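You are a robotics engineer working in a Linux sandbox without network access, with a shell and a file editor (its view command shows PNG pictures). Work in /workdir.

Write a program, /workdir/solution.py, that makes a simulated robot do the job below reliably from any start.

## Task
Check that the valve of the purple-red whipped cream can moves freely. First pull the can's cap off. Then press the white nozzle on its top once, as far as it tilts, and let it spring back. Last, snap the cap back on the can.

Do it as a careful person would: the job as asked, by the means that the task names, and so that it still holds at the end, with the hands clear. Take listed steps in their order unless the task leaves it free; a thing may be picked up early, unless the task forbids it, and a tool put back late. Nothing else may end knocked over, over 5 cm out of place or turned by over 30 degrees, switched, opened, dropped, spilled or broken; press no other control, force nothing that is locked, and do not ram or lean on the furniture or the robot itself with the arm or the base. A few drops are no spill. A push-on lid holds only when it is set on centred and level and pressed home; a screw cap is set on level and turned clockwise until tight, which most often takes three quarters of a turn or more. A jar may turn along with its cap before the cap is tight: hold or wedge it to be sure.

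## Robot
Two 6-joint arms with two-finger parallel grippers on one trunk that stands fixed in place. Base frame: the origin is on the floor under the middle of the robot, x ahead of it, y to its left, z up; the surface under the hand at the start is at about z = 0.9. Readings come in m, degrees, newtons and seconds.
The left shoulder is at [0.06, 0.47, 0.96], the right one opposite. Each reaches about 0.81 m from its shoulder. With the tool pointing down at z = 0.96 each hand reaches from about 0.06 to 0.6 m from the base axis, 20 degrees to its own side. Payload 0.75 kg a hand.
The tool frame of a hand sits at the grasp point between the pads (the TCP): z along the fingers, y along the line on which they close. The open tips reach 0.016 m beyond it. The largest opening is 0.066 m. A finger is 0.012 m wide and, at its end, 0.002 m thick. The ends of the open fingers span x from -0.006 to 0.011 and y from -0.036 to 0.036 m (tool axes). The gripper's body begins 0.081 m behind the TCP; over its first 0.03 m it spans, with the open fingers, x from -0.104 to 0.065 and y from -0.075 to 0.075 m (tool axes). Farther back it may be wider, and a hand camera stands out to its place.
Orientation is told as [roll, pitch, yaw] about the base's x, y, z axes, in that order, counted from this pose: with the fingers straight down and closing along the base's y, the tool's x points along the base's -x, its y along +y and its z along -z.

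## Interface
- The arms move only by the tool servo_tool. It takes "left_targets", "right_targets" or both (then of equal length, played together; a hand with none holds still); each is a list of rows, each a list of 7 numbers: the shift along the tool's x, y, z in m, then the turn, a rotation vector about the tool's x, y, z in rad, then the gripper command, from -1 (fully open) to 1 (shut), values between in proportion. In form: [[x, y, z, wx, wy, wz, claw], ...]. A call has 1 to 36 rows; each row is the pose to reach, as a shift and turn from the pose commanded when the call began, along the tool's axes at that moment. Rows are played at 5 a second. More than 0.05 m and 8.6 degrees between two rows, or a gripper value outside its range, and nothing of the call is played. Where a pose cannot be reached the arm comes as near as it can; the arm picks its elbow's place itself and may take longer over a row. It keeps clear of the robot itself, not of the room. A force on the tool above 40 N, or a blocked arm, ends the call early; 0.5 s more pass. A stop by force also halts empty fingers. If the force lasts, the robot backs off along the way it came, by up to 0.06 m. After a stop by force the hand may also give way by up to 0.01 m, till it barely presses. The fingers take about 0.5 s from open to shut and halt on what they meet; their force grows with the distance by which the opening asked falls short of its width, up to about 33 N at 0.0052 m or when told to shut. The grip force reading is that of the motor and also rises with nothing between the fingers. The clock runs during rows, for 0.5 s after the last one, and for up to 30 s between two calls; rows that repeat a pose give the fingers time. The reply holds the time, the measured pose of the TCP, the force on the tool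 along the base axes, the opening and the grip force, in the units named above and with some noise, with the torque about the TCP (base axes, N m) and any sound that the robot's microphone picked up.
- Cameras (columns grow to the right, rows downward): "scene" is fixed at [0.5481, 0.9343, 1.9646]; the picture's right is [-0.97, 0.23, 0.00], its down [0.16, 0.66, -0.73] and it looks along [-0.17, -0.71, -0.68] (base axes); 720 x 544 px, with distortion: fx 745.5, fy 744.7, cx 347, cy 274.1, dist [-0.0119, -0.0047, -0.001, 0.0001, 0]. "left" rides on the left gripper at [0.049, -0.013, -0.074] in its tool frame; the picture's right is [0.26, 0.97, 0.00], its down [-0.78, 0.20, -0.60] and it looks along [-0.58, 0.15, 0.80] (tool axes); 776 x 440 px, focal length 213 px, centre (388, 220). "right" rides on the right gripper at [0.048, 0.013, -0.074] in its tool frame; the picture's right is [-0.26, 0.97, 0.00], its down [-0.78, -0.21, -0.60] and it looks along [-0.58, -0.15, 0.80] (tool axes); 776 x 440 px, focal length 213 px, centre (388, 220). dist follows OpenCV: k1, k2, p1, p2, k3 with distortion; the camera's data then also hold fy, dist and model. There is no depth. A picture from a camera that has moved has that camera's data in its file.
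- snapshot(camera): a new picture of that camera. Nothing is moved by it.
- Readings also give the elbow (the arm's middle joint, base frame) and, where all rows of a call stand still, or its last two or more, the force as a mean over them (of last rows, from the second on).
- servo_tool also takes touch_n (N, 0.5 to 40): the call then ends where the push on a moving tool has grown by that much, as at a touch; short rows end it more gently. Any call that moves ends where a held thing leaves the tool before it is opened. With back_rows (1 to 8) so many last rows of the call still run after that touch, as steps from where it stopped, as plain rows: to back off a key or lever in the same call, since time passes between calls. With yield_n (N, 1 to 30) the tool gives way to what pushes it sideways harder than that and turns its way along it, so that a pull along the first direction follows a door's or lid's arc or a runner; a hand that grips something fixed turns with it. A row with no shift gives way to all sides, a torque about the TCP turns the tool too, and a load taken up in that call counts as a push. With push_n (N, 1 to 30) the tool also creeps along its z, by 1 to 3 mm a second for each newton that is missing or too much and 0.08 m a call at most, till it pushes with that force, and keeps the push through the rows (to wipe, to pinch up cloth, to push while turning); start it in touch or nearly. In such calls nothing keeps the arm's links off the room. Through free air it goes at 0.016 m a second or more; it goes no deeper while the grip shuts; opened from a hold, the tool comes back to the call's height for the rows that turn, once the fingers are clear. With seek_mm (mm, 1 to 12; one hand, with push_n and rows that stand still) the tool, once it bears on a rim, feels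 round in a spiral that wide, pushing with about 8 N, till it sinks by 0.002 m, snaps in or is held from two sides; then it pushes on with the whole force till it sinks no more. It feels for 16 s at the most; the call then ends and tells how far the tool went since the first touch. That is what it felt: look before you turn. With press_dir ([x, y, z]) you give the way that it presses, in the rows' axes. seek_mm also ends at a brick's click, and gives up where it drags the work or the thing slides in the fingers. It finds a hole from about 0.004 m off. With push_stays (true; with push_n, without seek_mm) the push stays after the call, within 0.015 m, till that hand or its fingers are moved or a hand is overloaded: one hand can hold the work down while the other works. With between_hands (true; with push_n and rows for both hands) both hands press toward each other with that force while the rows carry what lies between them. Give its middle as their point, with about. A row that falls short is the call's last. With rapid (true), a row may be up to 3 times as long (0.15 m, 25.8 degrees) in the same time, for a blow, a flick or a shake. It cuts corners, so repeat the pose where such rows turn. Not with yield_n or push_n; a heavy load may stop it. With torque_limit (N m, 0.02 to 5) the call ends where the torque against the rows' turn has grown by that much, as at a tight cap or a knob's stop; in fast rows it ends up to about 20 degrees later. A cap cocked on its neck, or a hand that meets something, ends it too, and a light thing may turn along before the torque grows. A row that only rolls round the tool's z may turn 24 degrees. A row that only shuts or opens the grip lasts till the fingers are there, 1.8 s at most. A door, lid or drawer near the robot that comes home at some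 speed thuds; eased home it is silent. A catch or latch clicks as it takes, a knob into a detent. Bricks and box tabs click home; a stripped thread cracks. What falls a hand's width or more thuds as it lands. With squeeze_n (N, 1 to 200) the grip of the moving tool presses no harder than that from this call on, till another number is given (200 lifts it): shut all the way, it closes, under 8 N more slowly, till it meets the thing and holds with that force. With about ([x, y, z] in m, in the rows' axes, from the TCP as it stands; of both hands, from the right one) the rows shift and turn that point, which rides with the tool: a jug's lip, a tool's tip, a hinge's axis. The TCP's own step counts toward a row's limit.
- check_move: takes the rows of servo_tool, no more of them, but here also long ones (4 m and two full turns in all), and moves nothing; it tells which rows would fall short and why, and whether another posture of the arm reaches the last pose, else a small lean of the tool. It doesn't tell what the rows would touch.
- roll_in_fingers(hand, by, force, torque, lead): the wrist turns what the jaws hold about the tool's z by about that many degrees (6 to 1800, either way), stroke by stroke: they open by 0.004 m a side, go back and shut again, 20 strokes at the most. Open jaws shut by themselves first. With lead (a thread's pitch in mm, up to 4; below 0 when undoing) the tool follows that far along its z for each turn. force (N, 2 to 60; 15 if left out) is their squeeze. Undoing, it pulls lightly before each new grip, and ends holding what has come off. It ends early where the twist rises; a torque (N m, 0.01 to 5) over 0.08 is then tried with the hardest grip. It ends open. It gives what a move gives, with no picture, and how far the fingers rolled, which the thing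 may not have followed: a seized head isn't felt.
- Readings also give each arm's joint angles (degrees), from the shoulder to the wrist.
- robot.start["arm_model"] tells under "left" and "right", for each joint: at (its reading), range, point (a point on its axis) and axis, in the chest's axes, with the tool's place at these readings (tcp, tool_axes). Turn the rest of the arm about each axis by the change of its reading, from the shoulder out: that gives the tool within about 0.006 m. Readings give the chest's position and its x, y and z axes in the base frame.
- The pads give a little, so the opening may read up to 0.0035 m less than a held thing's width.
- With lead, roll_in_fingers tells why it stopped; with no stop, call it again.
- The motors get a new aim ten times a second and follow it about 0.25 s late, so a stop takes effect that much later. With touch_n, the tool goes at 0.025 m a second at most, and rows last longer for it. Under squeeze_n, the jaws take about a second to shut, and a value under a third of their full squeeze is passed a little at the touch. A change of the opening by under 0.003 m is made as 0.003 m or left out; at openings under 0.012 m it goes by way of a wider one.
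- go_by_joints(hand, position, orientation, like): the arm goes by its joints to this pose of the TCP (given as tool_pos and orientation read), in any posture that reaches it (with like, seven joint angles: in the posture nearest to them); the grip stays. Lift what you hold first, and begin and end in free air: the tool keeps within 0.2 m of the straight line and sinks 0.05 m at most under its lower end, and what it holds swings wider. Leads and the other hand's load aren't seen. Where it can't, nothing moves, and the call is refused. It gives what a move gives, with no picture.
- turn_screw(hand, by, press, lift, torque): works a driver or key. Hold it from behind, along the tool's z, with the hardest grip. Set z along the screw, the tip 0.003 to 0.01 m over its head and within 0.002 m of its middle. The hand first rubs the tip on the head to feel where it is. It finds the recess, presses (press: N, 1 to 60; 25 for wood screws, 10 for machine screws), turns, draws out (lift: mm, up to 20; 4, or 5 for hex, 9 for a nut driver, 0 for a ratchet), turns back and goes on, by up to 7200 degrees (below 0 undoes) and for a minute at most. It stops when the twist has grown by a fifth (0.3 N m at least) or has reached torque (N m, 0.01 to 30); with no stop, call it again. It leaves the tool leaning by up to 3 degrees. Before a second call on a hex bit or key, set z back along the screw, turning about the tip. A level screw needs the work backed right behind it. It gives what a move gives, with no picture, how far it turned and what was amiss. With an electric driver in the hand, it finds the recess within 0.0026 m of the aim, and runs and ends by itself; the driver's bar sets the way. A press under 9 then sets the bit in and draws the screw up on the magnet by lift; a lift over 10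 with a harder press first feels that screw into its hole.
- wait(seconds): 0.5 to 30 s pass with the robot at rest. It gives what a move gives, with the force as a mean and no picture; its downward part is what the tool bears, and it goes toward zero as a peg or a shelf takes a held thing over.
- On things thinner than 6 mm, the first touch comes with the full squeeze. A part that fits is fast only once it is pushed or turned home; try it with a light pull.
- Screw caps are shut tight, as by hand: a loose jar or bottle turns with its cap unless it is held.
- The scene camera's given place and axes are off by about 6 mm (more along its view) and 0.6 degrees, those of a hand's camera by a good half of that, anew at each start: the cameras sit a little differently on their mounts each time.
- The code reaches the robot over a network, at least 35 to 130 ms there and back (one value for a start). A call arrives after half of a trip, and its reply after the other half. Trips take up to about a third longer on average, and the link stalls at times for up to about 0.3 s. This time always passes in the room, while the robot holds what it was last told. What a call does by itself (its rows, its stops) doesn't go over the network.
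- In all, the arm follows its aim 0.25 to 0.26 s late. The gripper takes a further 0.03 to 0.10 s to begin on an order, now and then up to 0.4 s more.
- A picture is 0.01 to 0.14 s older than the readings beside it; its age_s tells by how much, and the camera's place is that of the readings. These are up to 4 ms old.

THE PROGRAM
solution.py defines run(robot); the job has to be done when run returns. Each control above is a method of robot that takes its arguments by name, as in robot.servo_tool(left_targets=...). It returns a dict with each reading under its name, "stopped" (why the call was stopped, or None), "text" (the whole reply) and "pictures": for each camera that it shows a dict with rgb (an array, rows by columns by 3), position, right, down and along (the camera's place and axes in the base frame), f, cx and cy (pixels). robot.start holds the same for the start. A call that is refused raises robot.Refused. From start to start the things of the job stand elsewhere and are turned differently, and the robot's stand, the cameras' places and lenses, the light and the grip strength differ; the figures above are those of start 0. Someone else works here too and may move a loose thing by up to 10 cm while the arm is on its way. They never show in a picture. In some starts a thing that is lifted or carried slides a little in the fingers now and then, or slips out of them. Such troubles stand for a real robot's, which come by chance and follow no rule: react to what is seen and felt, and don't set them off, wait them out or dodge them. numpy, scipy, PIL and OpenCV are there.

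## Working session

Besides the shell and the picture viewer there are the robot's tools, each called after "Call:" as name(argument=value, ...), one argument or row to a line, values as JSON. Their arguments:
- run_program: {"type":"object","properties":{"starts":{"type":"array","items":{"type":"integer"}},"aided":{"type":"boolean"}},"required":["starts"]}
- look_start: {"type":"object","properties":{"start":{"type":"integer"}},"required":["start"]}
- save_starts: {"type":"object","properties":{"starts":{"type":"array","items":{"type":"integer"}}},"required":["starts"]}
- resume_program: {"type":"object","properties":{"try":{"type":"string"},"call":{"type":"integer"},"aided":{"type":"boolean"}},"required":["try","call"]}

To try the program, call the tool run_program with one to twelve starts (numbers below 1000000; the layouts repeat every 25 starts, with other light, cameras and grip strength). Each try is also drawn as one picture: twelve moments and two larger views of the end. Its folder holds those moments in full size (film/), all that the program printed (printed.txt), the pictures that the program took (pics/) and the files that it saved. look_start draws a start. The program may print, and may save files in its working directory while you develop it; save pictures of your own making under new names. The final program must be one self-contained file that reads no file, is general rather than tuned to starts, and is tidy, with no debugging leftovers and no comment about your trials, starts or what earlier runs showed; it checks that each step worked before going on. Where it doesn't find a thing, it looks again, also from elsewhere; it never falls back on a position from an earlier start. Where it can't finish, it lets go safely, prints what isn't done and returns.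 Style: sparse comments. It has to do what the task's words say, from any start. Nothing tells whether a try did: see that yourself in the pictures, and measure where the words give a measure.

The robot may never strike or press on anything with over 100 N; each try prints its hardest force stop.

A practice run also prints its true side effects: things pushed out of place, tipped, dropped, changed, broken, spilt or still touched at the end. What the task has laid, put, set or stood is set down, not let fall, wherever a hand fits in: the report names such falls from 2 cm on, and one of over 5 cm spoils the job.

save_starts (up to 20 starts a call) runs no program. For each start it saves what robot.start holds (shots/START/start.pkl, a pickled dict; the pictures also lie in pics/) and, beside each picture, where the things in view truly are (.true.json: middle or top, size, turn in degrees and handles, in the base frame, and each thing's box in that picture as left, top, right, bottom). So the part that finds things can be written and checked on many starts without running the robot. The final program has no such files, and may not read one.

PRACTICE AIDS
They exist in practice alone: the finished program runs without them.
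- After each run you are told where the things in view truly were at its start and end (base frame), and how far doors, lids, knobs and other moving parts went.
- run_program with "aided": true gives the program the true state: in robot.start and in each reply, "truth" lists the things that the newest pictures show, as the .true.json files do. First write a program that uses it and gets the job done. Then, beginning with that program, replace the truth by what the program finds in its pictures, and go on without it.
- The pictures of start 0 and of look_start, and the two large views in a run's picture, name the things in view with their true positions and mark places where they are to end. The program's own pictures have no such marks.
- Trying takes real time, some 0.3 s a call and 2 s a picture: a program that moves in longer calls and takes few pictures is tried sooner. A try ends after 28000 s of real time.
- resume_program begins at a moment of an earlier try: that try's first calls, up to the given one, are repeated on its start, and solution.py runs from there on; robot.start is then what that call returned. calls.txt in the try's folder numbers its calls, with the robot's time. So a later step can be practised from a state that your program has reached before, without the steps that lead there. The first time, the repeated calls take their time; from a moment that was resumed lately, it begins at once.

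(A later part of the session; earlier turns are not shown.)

View /workdir/pics/zoom.png

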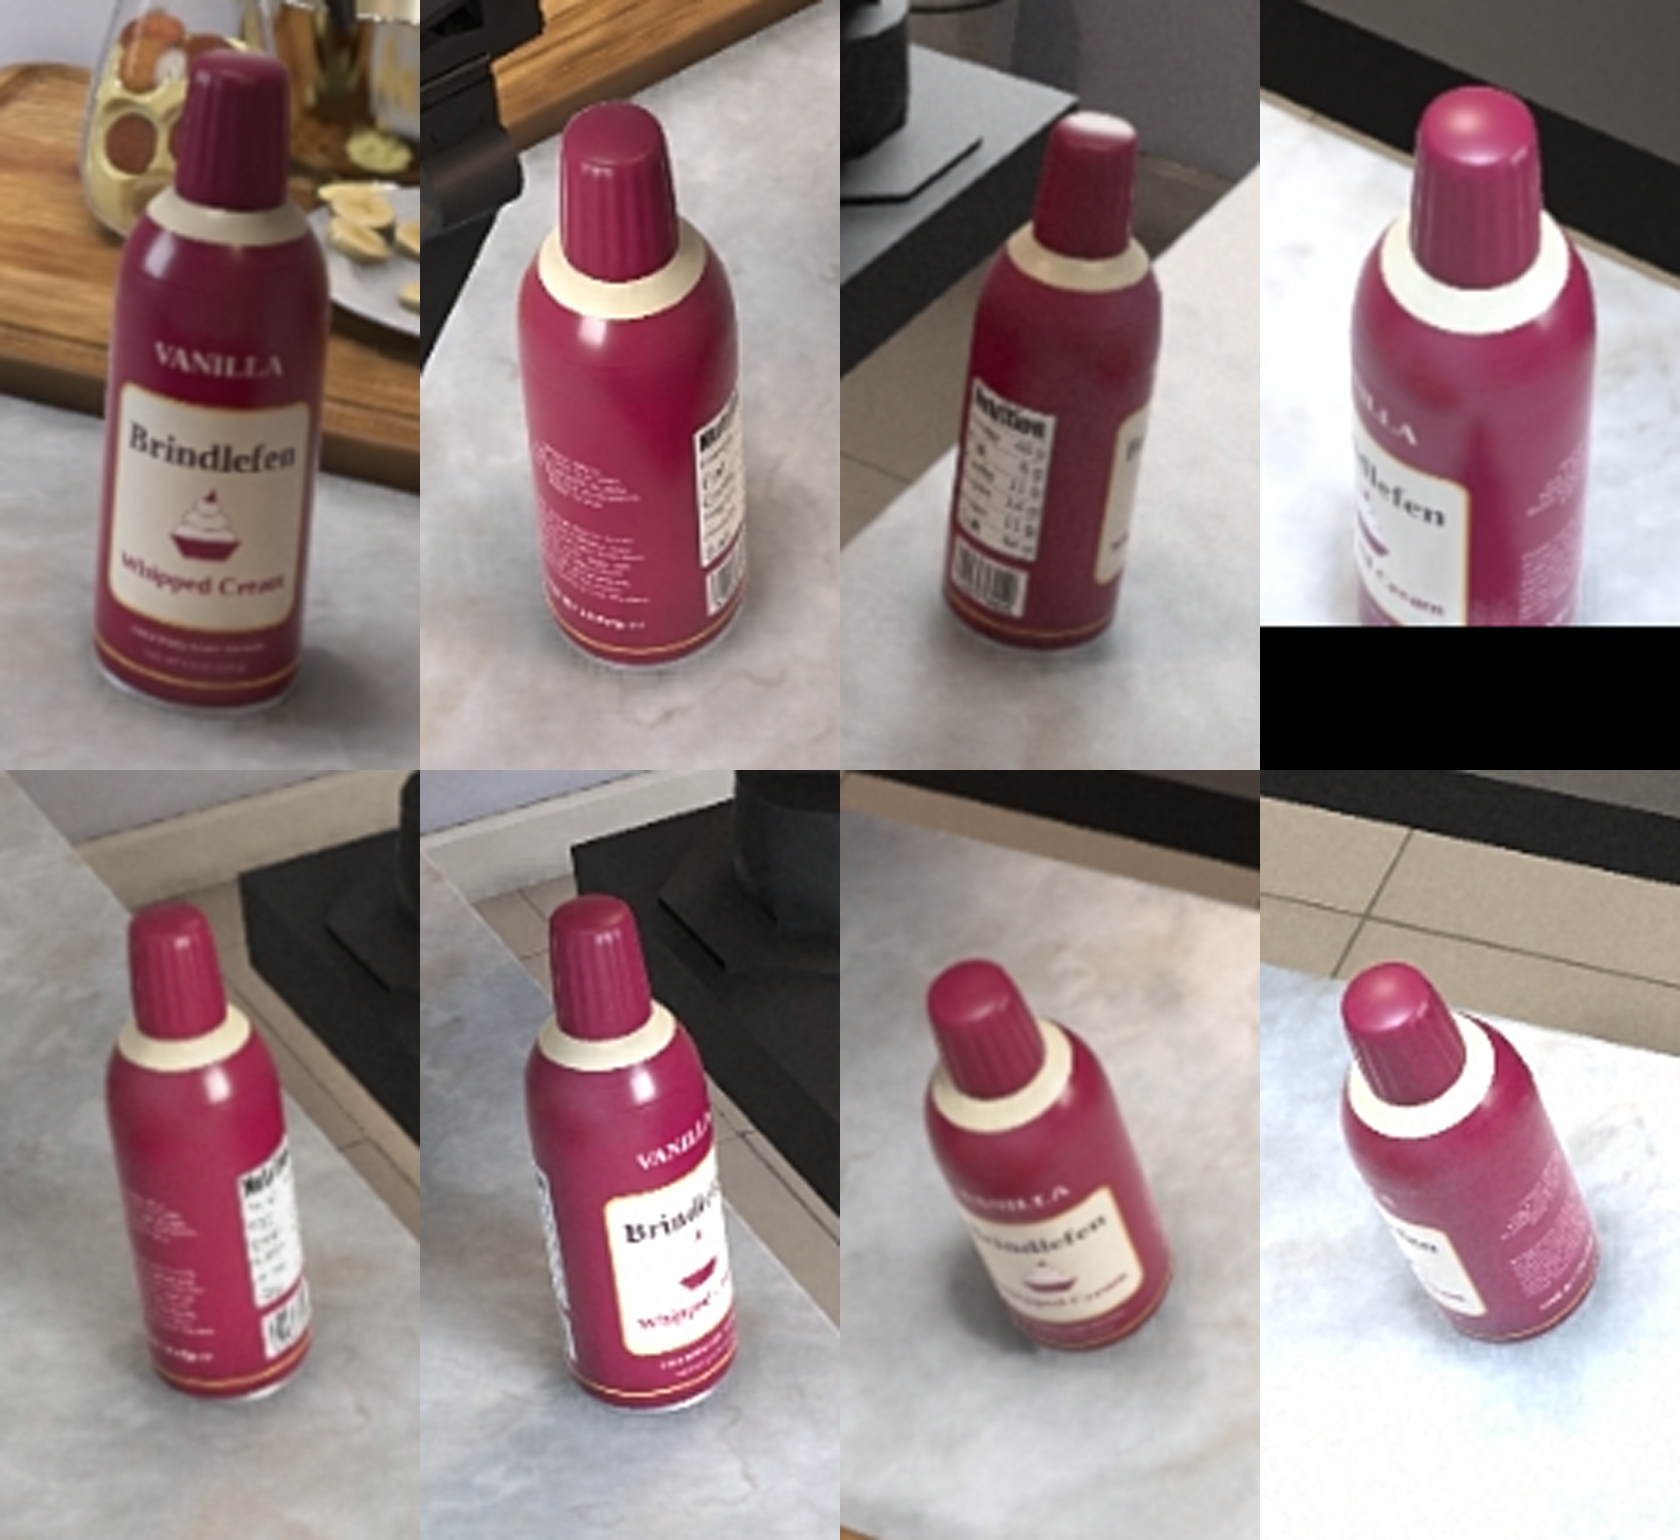

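```bash
mkdir -p /workdir/dev; cd /workdir; cat > dev/base.py <<'EOF'
import numpy as np, cv2, pickle, time
from scipy.spatial.transform import Rotation as Rot
np.set_printoptions(precision=4, suppress=True, linewidth=200)
R0 = np.diag([-1.0, 1.0, -1.0])
SH = {'left': np.array([0.06, 0.47, 0.96]), 'right': np.array([0.06, -0.47, 0.96])}
def rot(o): return Rot.from_euler('xyz', o, degrees=True).as_matrix() @ R0
def euler(R): return Rot.from_matrix(R @ R0).as_euler('xyz', degrees=True)
def aim(az, dip, roll=0.0):
    return Rot.from_euler('yz', [dip - 90, az], degrees=True).as_matrix() @ R0 @ Rot.from_euler('z', roll, degrees=True).as_matrix()
def azdip(R):
    z = R[:, 2]; az = np.degrees(np.arctan2(z[1], z[0])); dip = -np.degrees(np.arcsin(z[2]))
    return np.array([az, dip, np.degrees(Rot.from_matrix(aim(az, dip).T @ R).as_rotvec()[2])])
def hdir(az): return np.array([np.cos(np.radians(az)), np.sin(np.radians(az)), 0.0])
class B:
    def __init__(s, robot):
        s.r = robot; s.last = robot.start; s.log = []
        s.cmd = {h: s.pose(h) for h in SH}; s.claw = {h: -1.0 for h in SH}
    def pose(s, h): return np.array(s.last[h + '_tool_pos']), rot(s.last[h + '_orientation'])
    def call(s, name, **k):
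        t = time.time()
        o = getattr(s.r, name)(**k)
        if 'left_tool_pos' in o: s.last = o
        s.log.append((name, k, {a: b for a, b in o.items() if a != 'pictures'}, {c: {a: b for a, b in p.items() if a != 'rgb'} for c, p in o.get('pictures', {}).items()}))
        pickle.dump(s.log, open('log.pkl', 'wb'))
        return o
    def show(s, h, tag=''):
        p, R = s.pose(h); L = s.last
        print(f"{tag:12s} {h[0]} t={L['clock']} p={p} lag={(p - s.cmd[h][0]) * 1000} adr={azdip(R).round(1)} cmd={azdip(s.cmd[h][1]).round(1)} F={L[h + '_wrist_force']} op={L[h + '_opening']} gf={L[h + '_grip_force']} q={L[h + '_joint angles']} stop={L['stopped']}")
    def rows(s, h, way, claw=None):
        p0, Rc = s.cmd[h]
        if claw is not None: s.claw[h] = claw
        return [[*map(float, Rc.T @ (p - p0)), *map(float, Rot.from_matrix(Rc.T @ R).as_rotvec()), float(s.claw[h])] for p, R in way]
    def line(s, h, p, R=None, step=0.02, hold=1, n=1):
        p0, Rc = s.cmd[h]
        R = Rc if R is None else R
        w = Rot.from_matrix(Rc.T @ R).as_rotvec()
        n = max(n, int(np.ceil(np.linalg.norm(p - p0) / step)), int(np.ceil(np.degrees(np.linalg.norm(w)) / 6)))
        return [(p0 + (p - p0) * t, Rc @ Rot.from_rotvec(w * t).as_matrix()) for t in list(np.arange(1, n + 1) / n) + [1.0] * hold]
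    def go(s, h, p, R=None, step=0.02, claw=None, hold=1, n=1, tag='', **k):
        way = s.line(h, np.array(p, float), R, step, hold, n)
        o = s.call('servo_tool', **{h + '_targets': s.rows(h, way, claw)}, **k)
        s.cmd[h] = way[-1]; s.show(h, tag)
        return o
    def by(s, h, d, **k): return s.go(h, s.cmd[h][0] + np.array(d), **k)
    def jgo(s, h, p, R, like=None):
        k = {} if like is None else {'like': like}
        o = s.call('go_by_joints', hand=h, position=[float(x) for x in p], orientation=[float(x) for x in euler(R)], **k)
        s.cmd[h] = (np.array(p), R); s.show(h, 'jgo')
        return o
    def snap(s, *cams):
        return [s.call('snapshot', camera=c) for c in cams]
    def truth(s, name):
        for t in s.last.get('truth', []):
            if name in t['name']: return t
EOF
cat > dev/e1.py <<'EOF'
def run(robot):
    b = B(robot)
    print(robot.start['truth'])
    c = np.array(b.truth('cream can')['centre'])
    for h, z in (('left', 1.06), ('right', 1.10)):
        d = c - SH[h]; az = np.degrees(np.arctan2(d[1], d[0]))
        p = c - hdir(az) * 0.13; p[2] = z + 0.03
        o = b.jgo(h, p, aim(az, 30))
        print(o['text']); print(list(o.keys()), list(o.get('pictures', {})))
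    o = b.by('right', [0, 0, -0.01])
    print(o['text']); print(list(o.keys()), list(o.get('pictures', {})))
    o = b.snap('left', 'right', 'scene')
    print(o[0]['text']); print(list(o[0].keys())); print(o[0].get('truth'))
    h = 'right'
    for ax in range(3):
        for sgn in (1, -1, -1, 1):
            for i in range(3):
                d = np.zeros(3); d[ax] = 0.002 * sgn
                b.by(h, d, tag=f'ax{ax} {sgn}')
    o = b.call('check_move', right_targets=[[0, 0, 0.05, 0, 0, 0, -1], [0, 0, 0.5, 0, 0, 0, -1]])
    print(o)
EOF
cat dev/base.py dev/e1.py > solution.py
```

```text
(no output)
```

Call:
run_program(
  starts=[13],
  aided=true,
)

```text
start 13: the program ran to its end; ended at 42 s after 43 calls; force stops 0; side effects: none; picture: runs/003_start13/film.png
truly, at the start (base frame, m): whipped cream can middle [0.42, -0.001, 0.984], turned 59.0 degrees; can cap middle [0.42, -0.001, 1.088], turned 59.0 degrees; stand mixer beater middle [0.67, -0.66, 1.031], turned to 0.0 degrees (shut 0.0, open 180.0); mixer bowl middle [0.67, -0.678, 1.016], turned -90.0 degrees
truly, at the end (base frame, m): whipped cream can middle [0.42, -0.001, 0.984], turned 59.0 degrees; can cap middle [0.42, -0.001, 1.088], turned 59.0 degrees; stemless glass middle [0.67, 0.34, 0.96], turned -92.0 degrees; banana slice middle [0.685, -0.248, 0.937], turned 74.0 degrees; banana slice middle [0.697, -0.219, 0.934], turned -38.0 degrees; banana slice middle [0.717, -0.198, 0.931], turned -120.0 degrees; banana slice middle [0.716, -0.246, 0.931], turned 46.0 degrees; serving spoon middle [0.756, 0.201, 0.913], turned -6.0 degrees
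truly, parts that move: stand mixer beater turns from 0 (shut) to 180 (open) degrees: 0 at the start, 0 to 0 on the way, 0 at the end
=[52.4, -12.1, 0.0, 112.2, 0.3, 20.9, -0.4] stop=None
ax2 -1       r t=38.9 p=[ 0.3415 -0.1035  1.1099] lag=[ 0.6561  0.6228 -4.1   ] adr=[52.6 30.7 -0. ] cmd=[52.5 30.   0. ] F=[2.2, 2.5, 5.6] op=0.0659 gf=0.0 q=[52.4, -12.1, 0.0, 112.4, 0.3, 20.4, -0.5] stop=None
ax2 1        r t=39.9 p=[ 0.3415 -0.1037  1.1098] lag=[ 0.6561  0.4228 -6.2   ] adr=[52.6 30.7 -0. ] cmd=[52.5 30.   0. ] F=[2.8, 0.2, 1.9] op=0.0659 gf=0.2 q=[52.4, -12.1, 0.0, 112.5, 0.3, 20.4, -0.4] stop=None
ax2 1        r t=40.9 p=[ 0.3409 -0.1043  1.1084] lag=[ 0.0561 -0.1772 -9.6   ] adr=[52.5 31.2  0. ] cmd=[52.5 30.   0. ] F=[-2.3, -3.5, -4.9] op=0.0659 gf=0.0 q=[52.4, -12.1, 0.0, 112.5, 0.2, 20.9, -0.3] stop=None
ax2 1        r t=41.8 p=[ 0.3406 -0.1047  1.1079] lag=[ -0.2439  -0.5772 -12.1   ] adr=[52.5 31.5  0. ] cmd=[52.5 30.   0. ] F=[-3.2, -4.4, -7.1] op=0.0659 gf=0.0 q=[52.4, -12.1, 0.0, 112.4, 0.2, 21.3, -0.3] stop=None
{'stopped': None, 'text': 'right hand would fall short: row 2 (row 2: joint 2 at its end (1 is at the shoulder); short by 0.139 m and 0.0 degrees; no clear posture reaches the last pose from here)', 'right hand would fall short': 'row 2 (row 2: joint 2 at its end (1 is at the shoulder); short by 0.139 m and 0.0 degrees; no clear posture reaches the last pose from here)', 'truth': [{'name': 'whipped cream can', 'centre': [0.42, -0.001, 0.984], 'size': [0.066, 0.066, 0.168], 'yaw': 59.0, 'tilt': 0, 'foot_top_z': [0.9, 1.067]}, {'name': 'can cap', 'centre': [0.42, -0.001, 1.088], 'size': [0.036, 0.035, 0.039], 'yaw': 59.0, 'tilt': 0, 'foot_top_z': [1.068, 1.107]}, {'name': 'stemless glass', 'centre': [0.67, 0.34, 0.96], 'size': [0.089, 0.089, 0.12],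 'yaw': -92.0, 'tilt': 0, 'foot_top_z': [0.9, 1.02]}, {'name': 'banana slice', 'centre': [0.685, -0.248, 0.937], 'size': [0.027, 0.028, 0.007], 'yaw': 74.0, 'tilt': 13, 'foot_top_z': [0.93, 0.945]}, {'name': 'banana slice', 'centre': [0.697, -0.219, 0.934], 'size': [0.028, 0.027, 0.009], 'yaw': -38.0, 'tilt': 14, 'foot_top_z': [0.925, 0.944]}, {'name': 'banana slice', 'centre': [0.717, -0.198, 0.931], 'size': [0.029, 0.028, 0.009], 'yaw': -120.0, 'tilt': 0, 'foot_top_z': [0.927, 0.935]}, {'name': 'banana slice', 'centre': [0.716, -0.246, 0.931], 'size': [0.028, 0.03, 0.008], 'yaw': 46.0, 'tilt': 0, 'foot_top_z': [0.927, 0.935]}, {'name': 'serving spoon', 'centre': [0.756, 0.201, 0.913], 'size': [0.249, 0.051, 0.025], 'yaw': -6.0, 'tilt': 0, 'foot_top_z': [0.9, 0.925], 'handles': [[0.801, 0.196, 0.916]]}], 'pictures': {}}
```

```bash
cd /workdir; ls runs runs/003_start13 runs/003_start13/pics; cut -c1-230 runs/003_start13/printed.txt | sed -n '2,200p' | grep -v '^left_\|^chest' | head -90; head -8 runs/003_start13/calls.txt
```

```text
runs:
003_start13

runs/003_start13:
calls.txt
film
film.png
log.pkl
pics
printed.txt
solution.py

runs/003_start13/pics:
000_left.json
000_left.png
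000_right.json
000_right.png
000_scene.json
000_scene.png
005_left.json
005_left.png
006_right.json
006_right.png
007_scene.json
007_scene.png
jgo          l t=2.9 p=[0.342  0.0989 1.0755] lag=[  0.9441  -3.3852 -14.5   ] adr=[-52.5  32.1  -0.1] cmd=[-52.6  30.   -0. ] F=[7.4, -12.3, 2.9] op=0.0659 gf=0.0 q=[53.0, -9.6, 0.0, 115.9, -1.5, 15.8, 1.8] stop=None
clock: 2.9
right_tool_pos: [0.3005, -0.4704, 1.1584]
right_orientation: [-0.2, 0.4, 0.0]
right_wrist_force: [-1.4, -0.9, -1.8]
right_ft_torque: [0.11, 0.03, 0.06]
right_opening: 0.0659
right_grip_force: 0.0
right_joint angles: [0.1, -19.2, 0.0, 90.7, -0.2, 109.0, 0.0]
right_elbow: [0.0181, -0.47, 1.2631]
['stopped', 'text', 'clock', 'left_tool_pos', 'left_orientation', 'left_wrist_force', 'left_ft_torque', 'left_opening', 'left_grip_force', 'left_joint angles', 'left_elbow', 'right_tool_pos', 'right_orientation', 'right_wrist_forc
jgo          r t=5.3 p=[ 0.342  -0.106   1.1278] lag=[ 1.1561 -1.8772 -2.2   ] adr=[52.4 30.7  0.1] cmd=[52.5 30.   0. ] F=[-0.5, -0.9, 5.8] op=0.0659 gf=0.0 q=[52.1, -12.9, 0.0, 109.9, 0.7, 23.8, -0.7] stop=None
clock: 5.3
right_tool_pos: [0.342, -0.106, 1.1278]
right_orientation: [0.2, -59.3, 52.2]
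right_wrist_force: [-0.5, -0.9, 5.8]
right_ft_torque: [-0.3, 0.13, 0.0]
right_opening: 0.0659
right_grip_force: 0.0
right_joint angles: [52.1, -12.9, 0.0, 109.9, 0.7, 23.8, -0.7]
right_elbow: [0.054, -0.477, 1.2659]
['stopped', 'text', 'clock', 'left_tool_pos', 'left_orientation', 'left_wrist_force', 'left_ft_torque', 'left_opening', 'left_grip_force', 'left_joint angles', 'left_elbow', 'right_tool_pos', 'right_orientation', 'right_wrist_forc
             r t=6.3 p=[ 0.341  -0.1052  1.118 ] lag=[ 0.1561 -1.0772 -2.    ] adr=[52.6 30.6  0.1] cmd=[52.5 30.   0. ] F=[0.9, -0.1, 6.7] op=0.0659 gf=0.1 q=[52.2, -12.7, 0.0, 111.5, 0.9, 21.8, -0.9] stop=None
clock: 6.3
right_tool_pos: [0.341, -0.1052, 1.118]
right_orientation: [0.2, -59.4, 52.4]
right_wrist_force: [0.9, -0.1, 6.7]
right_ft_torque: [-0.26, 0.25, -0.01]
right_opening: 0.0659
right_grip_force: 0.1
right_joint angles: [52.2, -12.7, 0.0, 111.5, 0.9, 21.8, -0.9]
right_elbow: [0.0551, -0.4759, 1.2659]
right joints allow a turn about the tool's z of: [170.0, -170.0]
['stopped', 'text', 'clock', 'left_tool_pos', 'left_orientation', 'left_wrist_force', 'left_ft_torque', 'left_opening', 'left_grip_force', 'left_joint angles', 'left_elbow', 'right_tool_pos', 'right_orientation', 'right_wrist_forc
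taken
['stopped', 'text', 'taken', 'truth', 'pictures']
[{'name': 'whipped cream can', 'centre': [0.42, -0.001, 0.984], 'size': [0.066, 0.066, 0.168], 'yaw': 59.0, 'tilt': 0, 'foot_top_z': [0.9, 1.067]}, {'name': 'can cap', 'centre': [0.42, -0.001, 1.088], 'size': [0.036, 0.035, 0.039]
ax0 1        r t=7.5 p=[ 0.3411 -0.1043  1.1158] lag=[-1.7439 -0.1772 -4.2   ] adr=[52.8 30.8  0.1] cmd=[52.5 30.   0. ] F=[-3.8, -2.2, 2.2] op=0.0659 gf=0.0 q=[52.2, -12.4, 0.0, 111.6, 1.4, 21.7, -1.5] stop=None
ax0 1        r t=8.5 p=[ 0.3427 -0.1046  1.1145] lag=[-2.1439 -0.4772 -5.5   ] adr=[52.8 31.   0.2] cmd=[52.5 30.   0. ] F=[-4.5, -3.7, -0.4] op=0.0659 gf=0.0 q=[51.9, -12.2, 0.0, 111.5, 2.2, 21.8, -2.3] stop=None
ax0 1        r t=9.5 p=[ 0.3442 -0.1048  1.1125] lag=[-2.6439 -0.6772 -7.5   ] adr=[52.7 31.2  0.1] cmd=[52.5 30.   0. ] F=[-7.0, -7.4, -4.3] op=0.0659 gf=0.1 q=[51.7, -12.0, 0.0, 111.5, 2.7, 21.8, -3.0] stop=None
ax0 -1       r t=10.5 p=[ 0.3445 -0.1048  1.1127] lag=[-0.3439 -0.6772 -7.3   ] adr=[52.7 31.2  0.1] cmd=[52.5 30.   0. ] F=[-0.5, -1.8, 1.4] op=0.0659 gf=0.1 q=[51.7, -12.0, 0.0, 111.5, 2.6, 21.7, -3.0] stop=None
ax0 -1       r t=11.4 p=[ 0.3441 -0.1045  1.1125] lag=[ 1.2561 -0.3772 -7.5   ] adr=[52.6 31.2  0.1] cmd=[52.5 30.   0. ] F=[2.5, 0.9, 3.4] op=0.0659 gf=0.0 q=[51.9, -12.0, 0.0, 111.5, 1.8, 21.7, -2.0] stop=None
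ax0 -1       r t=12.4 p=[ 0.3431 -0.1039  1.1123] lag=[ 2.2561  0.2228 -7.7   ] adr=[52.6 31.2  0.1] cmd=[52.5 30.   0. ] F=[3.6, 3.0, 2.5] op=0.0659 gf=0.1 q=[52.1, -12.0, 0.0, 111.5, 1.1, 21.7, -1.2] stop=None
ax0 -1       r t=13.4 p=[ 0.3412 -0.1029  1.112 ] lag=[ 2.3561  1.2228 -8.    ] adr=[52.6 31.2  0.1] cmd=[52.5 30.   0. ] F=[6.9, 4.6, 3.8] op=0.0659 gf=0.0 q=[52.5, -12.0, 0.0, 111.6, 0.3, 21.7, -0.3] stop=None
ax0 -1       r t=14.4 p=[ 0.3393 -0.1027  1.1089] lag=[  2.4561   1.4228 -11.1   ] adr=[52.4 31.6  0.1] cmd=[52.5 30.   0. ] F=[7.1, 7.5, 4.8] op=0.0659 gf=0.1 q=[52.9, -12.0, 0.0, 112.0, -1.1, 21.6, 1.3] stop=None
ax0 -1       r t=15.4 p=[ 0.3374 -0.1021  1.1069] lag=[  2.5561   2.0228 -13.1   ] adr=[52.4 31.8 -0.1] cmd=[52.5 30.   0. ] F=[8.8, 8.7, 2.9] op=0.0659 gf=0.0 q=[53.3, -12.0, 0.0, 112.3, -2.1, 21.5, 2.4] stop=None
ax0 1        r t=16.3 p=[ 0.337  -0.1019  1.1069] lag=[  0.1561   2.2228 -13.1   ] adr=[52.7 31.8 -0. ] cmd=[52.5 30.   0. ] F=[2.6, 5.0, -1.2] op=0.0659 gf=0.0 q=[53.2, -12.0, 0.0, 112.3, -1.4, 21.6, 1.6] stop=None
ax0 1        r t=17.3 p=[ 0.3378 -0.1025  1.1071] lag=[ -1.0439   1.6228 -12.9   ] adr=[52.6 31.8  0. ] cmd=[52.5 30.   0. ] F=[0.4, 1.7, -2.4] op=0.0659 gf=0.0 q=[53.1, -12.0, 0.0, 112.3, -1.0, 21.6, 1.2] stop=None
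ax0 1        r t=18.3 p=[ 0.3398 -0.1041  1.1075] lag=[ -1.0439   0.0228 -12.5   ] adr=[52.6 31.7 -0. ] cmd=[52.5 30.   0. ] F=[-2.7, -1.7, -3.0] op=0.0659 gf=0.1 q=[52.6, -12.0, 0.0, 112.3, 0.2, 21.5, -0.2] stop=None
ax1 1        r t=19.3 p=[ 0.3406 -0.1039  1.1092] lag=[ -0.2439  -1.7772 -10.8   ] adr=[52.5 31.5 -0.1] cmd=[52.5 30.   0. ] F=[-4.0, -7.5, -4.9] op=0.0659 gf=0.0 q=[52.6, -12.0, 0.0, 112.1, -0.2, 21.5, 0.2] stop=None
ax1 1        r t=20.2 p=[ 0.3402 -0.103   1.1105] lag=[-0.6439 -2.8772 -9.5   ] adr=[52.4 31.3 -0.1] cmd=[52.5 30.   0. ] F=[-5.2, -9.9, -3.7] op=0.0659 gf=0.0 q=[52.8, -12.0, 0.0, 111.9, -0.9, 21.5, 0.9] stop=None
ax1 1        r t=21.2 p=[ 0.3403 -0.1009  1.1121] lag=[-0.5439 -2.7772 -7.9   ] adr=[52.4 31.1 -0.1] cmd=[52.5 30.   0. ] F=[-5.4, -10.3, -4.1] op=0.0659 gf=0.0 q=[53.0, -11.8, 0.0, 111.5, -1.5, 21.5, 1.6] stop=None
ax1 -1       r t=22.2 p=[ 0.3403 -0.1007  1.1123] lag=[-0.5439 -0.5772 -7.7   ] adr=[52.4 31.1 -0. ] cmd=[52.5 30.   0. ] F=[-2.6, -2.6, -0.2] op=0.0659 gf=0.0 q=[53.0, -11.8, 0.0, 111.5, -1.4, 21.5, 1.5] stop=None
ax1 -1       r t=23.2 p=[ 0.3406 -0.1009  1.1122] lag=[-0.2439  1.2228 -7.8   ] adr=[52.6 31.1 -0. ] cmd=[52.5 30.   0. ] F=[1.1, 3.8, 2.8] op=0.0659 gf=0.1 q=[52.8, -11.8, 0.0, 111.5, -0.4, 21.5, 0.5] stop=None
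ax1 -1       r t=24.1 p=[ 0.3411 -0.1018  1.1112] lag=[ 0.2561  2.3228 -8.8   ] adr=[52.7 31.2  0.1] cmd=[52.5 30.   0. ] F=[3.1, 6.2, 4.5] op=0.0659 gf=0.1 q=[52.6, -11.8, 0.0, 111.6, 0.2, 21.5, -0.2] stop=None
ax1 -1       r t=25.1 p=[ 0.3415 -0.1031  1.1093] lag=[  0.6561   3.0228 -10.7   ] adr=[52.7 31.5  0.1] cmd=[52.5 30.   0. ] F=[4.4, 9.8, 3.6] op=0.0659 gf=0.1 q=[52.4, -11.8, 0.0, 111.9, 0.7, 21.5, -0.8] stop=None
ax1 -1       r t=26.1 p=[ 0.3423 -0.1045  1.1077] lag=[  1.4561   3.6228 -12.3   ] adr=[52.7 31.7 -0. ] cmd=[52.5 30.   0. ] F=[7.2, 11.9, 2.7] op=0.0659 gf=0.1 q=[52.1, -11.8, 0.0, 112.1, 1.3, 21.5, -1.5] stop=None
ax1 -1       r t=27.1 p=[ 0.3421 -0.1062  1.1065] lag=[  1.2561   3.9228 -13.5   ] adr=[52.6 31.8  0.1] cmd=[52.5 30.   0. ] F=[6.2, 12.3, 3.5] op=0.0659 gf=0.0 q=[51.9, -12.1, 0.0, 112.4, 1.8, 21.5, -2.1] stop=None
ax1 1        r t=28.1 p=[ 0.3423 -0.1065  1.1065] lag=[  1.4561   1.6228 -13.5   ] adr=[52.6 31.8  0. ] cmd=[52.5 30.   0. ] F=[5.8, 5.6, 0.9] op=0.0659 gf=0.0 q=[51.9, -12.1, 0.0, 112.5, 1.6, 21.5, -1.9] stop=None
ax1 1        r t=29.0 p=[ 0.3422 -0.1064  1.1067] lag=[  1.3561  -0.2772 -13.3   ] adr=[52.4 31.8 -0.1] cmd=[52.5 30.   0. ] F=[0.9, -1.0, -2.7] op=0.0659 gf=0.0 q=[52.0, -12.1, 0.0, 112.4, 1.0, 21.5, -1.2] stop=None
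ax1 1        r t=30.0 p=[ 0.341  -0.1056  1.1071] lag=[  0.1561  -1.4772 -12.9   ] adr=[52.5 31.7  0. ] cmd=[52.5 30.   0. ] F=[-2.7, -6.6, -4.3] op=0.0659 gf=0.1 q=[52.3, -12.1, 0.0, 112.4, 0.3, 21.5, -0.4] stop=None
ax2 1        r t=31.1 p=[ 0.3415 -0.1048  1.1091] lag=[  0.6561  -0.6772 -12.9   ] adr=[52.4 31.5 -0. ] cmd=[52.5 30.   0. ] F=[-2.9, -5.0, -7.4] op=0.0659 gf=0.1 q=[52.3, -12.1, 0.0, 112.1, 0.2, 21.5, -0.3] stop=None
ax2 1        r t=32.0 p=[ 0.3415 -0.1046  1.111 ] lag=[  0.6561  -0.4772 -13.    ] adr=[52.4 31.6  0. ] cmd=[52.5 30.   0. ] F=[-2.5, -4.4, -6.7] op=0.0659 gf=0.0 q=[52.3, -12.1, 0.0, 111.8, 0.2, 21.9, -0.3] stop=None
ax2 1        r t=33.0 p=[ 0.3414 -0.1045  1.1124] lag=[  0.5561  -0.3772 -13.6   ] adr=[52.4 31.6  0. ] cmd=[52.5 30.   0. ] F=[-2.8, -5.0, -6.8] op=0.0659 gf=0.1 q=[52.4, -12.1, 0.0, 111.5, 0.2, 22.2, -0.3] stop=None
ax2 -1       r t=34.0 p=[ 0.3413 -0.1043  1.1127] lag=[  0.4561  -0.1772 -11.3   ] adr=[52.5 31.5  0. ] cmd=[52.5 30.   0. ] F=[2.5, -0.9, -1.7] op=0.0659 gf=0.1 q=[52.4, -12.1, 0.0, 111.5, 0.1, 22.2, -0.2] stop=None
ax2 -1       r t=35.0 p=[ 0.3416 -0.1038  1.1139] lag=[ 0.7561  0.3228 -8.1   ] adr=[52.5 31.2  0. ] cmd=[52.5 30.   0. ] F=[4.2, 4.3, 5.2] op=0.0659 gf=0.1 q=[52.4, -12.1, 0.0, 111.5, 0.3, 21.9, -0.4] stop=None
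ax2 -1       r t=36.0 p=[ 0.3417 -0.1038  1.1134] lag=[ 0.8561  0.3228 -6.6   ] adr=[52.6 31.1 -0. ] cmd=[52.5 30.   0. ] F=[4.7, 4.0, 5.2] op=0.0659 gf=0.0 q=[52.4, -12.1, 0.0, 111.6, 0.3, 21.6, -0.4] stop=None
ax2 -1       r t=36.9 p=[ 0.3415 -0.1038  1.1116] lag=[ 0.6561  0.3228 -6.4   ] adr=[52.6 31.   0. ] cmd=[52.5 30.   0. ] F=[4.6, 3.0, 6.8] op=0.0659 gf=0.3 q=[52.4, -12.1, 0.0, 111.9, 0.3, 21.3, -0.4] stop=None
ax2 -1       r t=37.9 p=[ 0.3414 -0.1038  1.1102] lag=[ 0.5561  0.3228 -5.8   ] adr=[52.6 31.   0. ] cmd=[52.5 30.   0. ] F=[4.4, 3.2, 4.7] op=0.0659 gf=0.1 q=[52.4, -12.1, 0.0, 112.2, 0.3, 20.9, -0.4] stop=None
ax2 -1       r t=38.9 p=[ 0.3415 -0.1035  1.1099] lag=[ 0.6561  0.6228 -4.1   ] adr=[52.6 30.7 -0. ] cmd=[52.5 30.   0. ] F=[2.2, 2.5, 5.6] op=0.0659 gf=0.0 q=[52.4, -12.1, 0.0, 112.4, 0.3, 20.4, -0.5] stop=None
ax2 1        r t=39.9 p=[ 0.3415 -0.1037  1.1098] lag=[ 0.6561  0.4228 -6.2   ] adr=[52.6 30.7 -0. ] cmd=[52.5 30.   0. ] F=[2.8, 0.2, 1.9] op=0.0659 gf=0.2 q=[52.4, -12.1, 0.0, 112.5, 0.3, 20.4, -0.4] stop=None
ax2 1        r t=40.9 p=[ 0.3409 -0.1043  1.1084] lag=[ 0.0561 -0.1772 -9.6   ] adr=[52.5 31.2  0. ] cmd=[52.5 30.   0. ] F=[-2.3, -3.5, -4.9] op=0.0659 gf=0.0 q=[52.4, -12.1, 0.0, 112.5, 0.2, 20.9, -0.3] stop=None
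ax2 1        r t=41.8 p=[ 0.3406 -0.1047  1.1079] lag=[ -0.2439  -0.5772 -12.1   ] adr=[52.5 31.5  0. ] cmd=[52.5 30.   0. ] F=[-3.2, -4.4, -7.1] op=0.0659 gf=0.0 q=[52.4, -12.1, 0.0, 112.4, 0.2, 21.3, -0.3] stop=None
{'stopped': None, 'text': 'right hand would fall short: row 2 (row 2: joint 2 at its end (1 is at the shoulder); short by 0.139 m and 0.0 degrees; no clear posture reaches the last pose from here)', 'right hand would fall short': 
1 2.9 s go_by_joints
2 5.3 s go_by_joints
3 6.3 s servo_tool
4 6.4 s snapshot
5 6.5 s snapshot
6 6.6 s snapshot
7 7.5 s servo_tool
8 8.5 s servo_tool
```

View /workdir/runs/003_start13/pics/005_left.png

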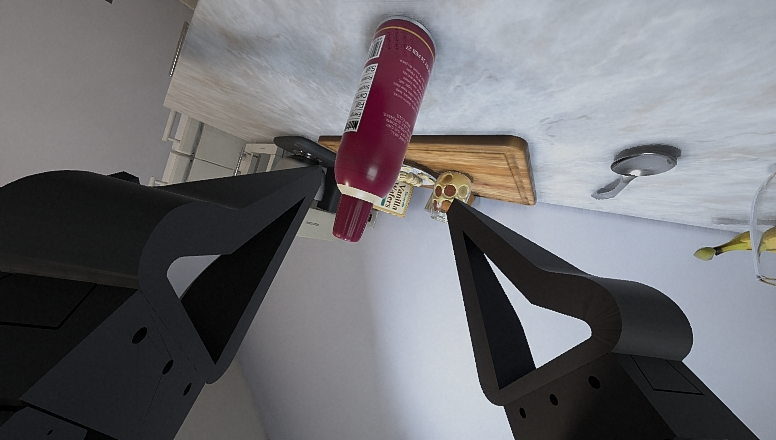

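View /workdir/runs/003_start13/pics/006_right.png

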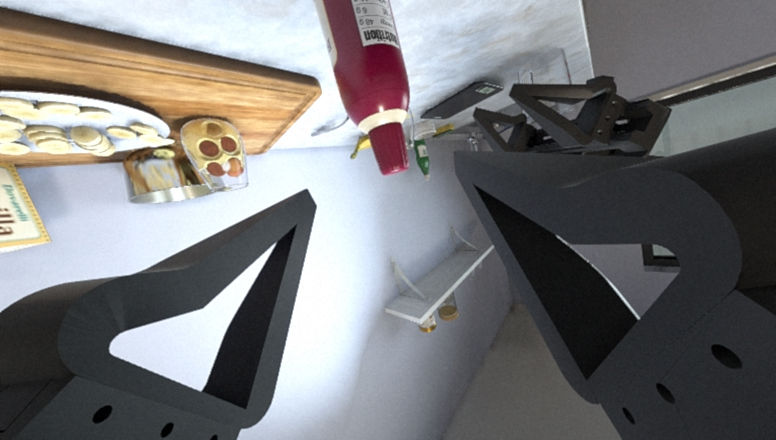

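View /workdir/runs/003_start13/pics/007_scene.png

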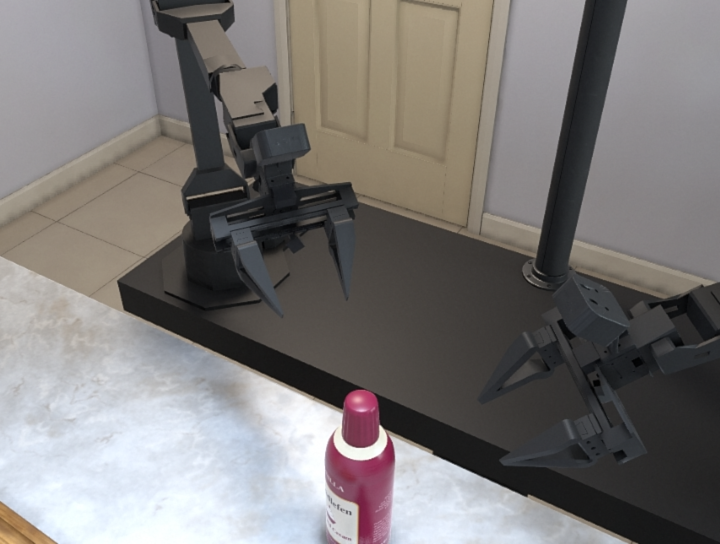

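```bash
cd /workdir; cat > dev/util.py <<'EOF'
import numpy as np, cv2, json, pickle, glob, os
def load(path):
    p = json.load(open(path[:-4] + '.json'))
    p = {k: (np.array(v) if isinstance(v, list) else v) for k, v in p.items()}
    p['rgb'] = cv2.imread(path)[:, :, ::-1].copy()
    return p
def start(i): return pickle.load(open(f'/workdir/shots/{i}/start.pkl', 'rb'))
def truth(i):
    th = {}
    for c in ['scene', 'left', 'right']:
        for t in json.load(open(f'/workdir/shots/{i}/pics/000_{c}.true.json'))['things']: th.setdefault(t['name'], t)
    return th
def grid(ims, n):
    h = max(i.shape[0] for i in ims); w = max(i.shape[1] for i in ims)
    ims = [cv2.copyMakeBorder(i, 0, h - i.shape[0], 0, w - i.shape[1], 0) for i in ims]
    while len(ims) % n: ims.append(np.zeros_like(ims[0]))
    return np.vstack([np.hstack(ims[i:i + n]) for i in range(0, len(ims), n)])
def save(name, rgb): cv2.imwrite('/workdir/pics/' + name, rgb[:, :, ::-1])
EOF
cat > dev/t1.py <<'EOF'
from util import *
ims=[]
for i in range(25):
    s=start(i); rgb=s['pictures']['scene']['rgb']
    f=cv2.GaussianBlur(rgb.astype(np.float32),(0,0),0.8)
    r,g,b=f[...,0],f[...,1],f[...,2]
    red=(r-g)/(r+g+12); 
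    hue=(b-g)/(np.abs(r-g)+6)
    m=(red>0.25)&(hue>-0.02)&(hue<0.8)
    bx=truth(i)['whipped cream can']['box']
    sub=(slice(max(bx[1],0),bx[3]),slice(max(bx[0],0),bx[2]))
    mm=m[sub]
    print(i,np.percentile(red[sub][mm],[5,50,95]).round(2),np.percentile(hue[sub][mm],[5,50,95]).round(2),np.median(f[sub][mm],0), m.sum()-mm.sum())
    o=(rgb*0.4).astype(np.uint8); o[m]=(0,255,0)
    ims.append(cv2.resize(o,(360,272),interpolation=cv2.INTER_AREA))
save('mask.png',grid(ims,5))
EOF
cd dev; python3 t1.py
```

```text
0 [0.27 0.37 0.5 ] [0.19 0.3  0.33] [111.71881   47.40238   68.314766] 250
1 [0.26 0.36 0.56] [0.23 0.35 0.38] [108.9783    48.534134  71.27423 ] 378
2 [0.28 0.39 0.61] [0.05 0.18 0.3 ] [82.18217 29.36867 40.42725] 977
3 [0.27 0.4  0.52] [0.1  0.25 0.29] [125.805954  51.31533   70.02038 ] 226
4 [0.28 0.44 0.68] [0.14 0.25 0.31] [144.32042   51.41529   73.828476] 845
5 [0.28 0.35 0.64] [0.07 0.17 0.23] [82.81349  35.284393 43.753223] 651
6 [0.26 0.42 0.6 ] [0.11 0.29 0.33] [129.54974  51.15909  71.64418] 338
7 [0.29 0.47 0.59] [0.12 0.25 0.29] [151.5459    50.969337  77.98909 ] 647
8 [0.27 0.39 0.51] [0.01 0.11 0.17] [92.51982  36.553635 42.90593 ] 326
9 [0.27 0.39 0.48] [0.11 0.2  0.26] [141.37755  56.9057   76.47296] 337
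10 [0.26 0.43 0.57] [0.05 0.17 0.24] [106.35455   38.760056  52.37773 ] 297
11 [0.3  0.47 0.67] [0.07 0.23 0.28] [163.89977   54.705143  79.27338 ] 279
12 [0.26 0.33 0.48] [0.28 0.34 0.39] [162.48663   77.48506  108.353516] 294
13 [0.26 0.35 0.52] [0.27 0.36 0.38] [140.96117   61.454998  90.80591 ] 1046
14 [0.26 0.35 0.55] [0.07 0.18 0.25] [73.005486 32.198437 40.01254 ] 155
15 [0.27 0.38 0.54] [0.27 0.38 0.43] [140.4133    58.844242  90.818184] 554
16 [0.27 0.38 0.5 ] [0.15 0.27 0.3 ] [154.42383  64.57338  88.87653] 326
17 [0.27 0.41 0.58] [0.04 0.17 0.24] [123.679016  48.026146  60.719692] 474
18 [0.28 0.46 0.6 ] [0.21 0.33 0.35] [164.3529    55.541283  93.05146 ] 470
19 [0.28 0.42 0.5 ] [0.17 0.29 0.31] [185.79901  71.90784 106.93462] 512
20 [0.28 0.39 0.51] [0.04 0.18 0.24] [94.88911  37.67257  48.790894] 301
21 [0.27 0.44 0.71] [0.13 0.29 0.36] [90.45126  33.49512  52.413498] 320
22 [0.26 0.37 0.52] [0.11 0.3  0.37] [149.85637  62.69695  89.82235] 345
23 [0.28 0.37 0.66] [0.1  0.18 0.25] [69.927246 28.925425 37.10524 ] 282
24 [0.28 0.41 0.57] [0.18 0.32 0.37] [154.4768  56.0867  87.7277] 744
```

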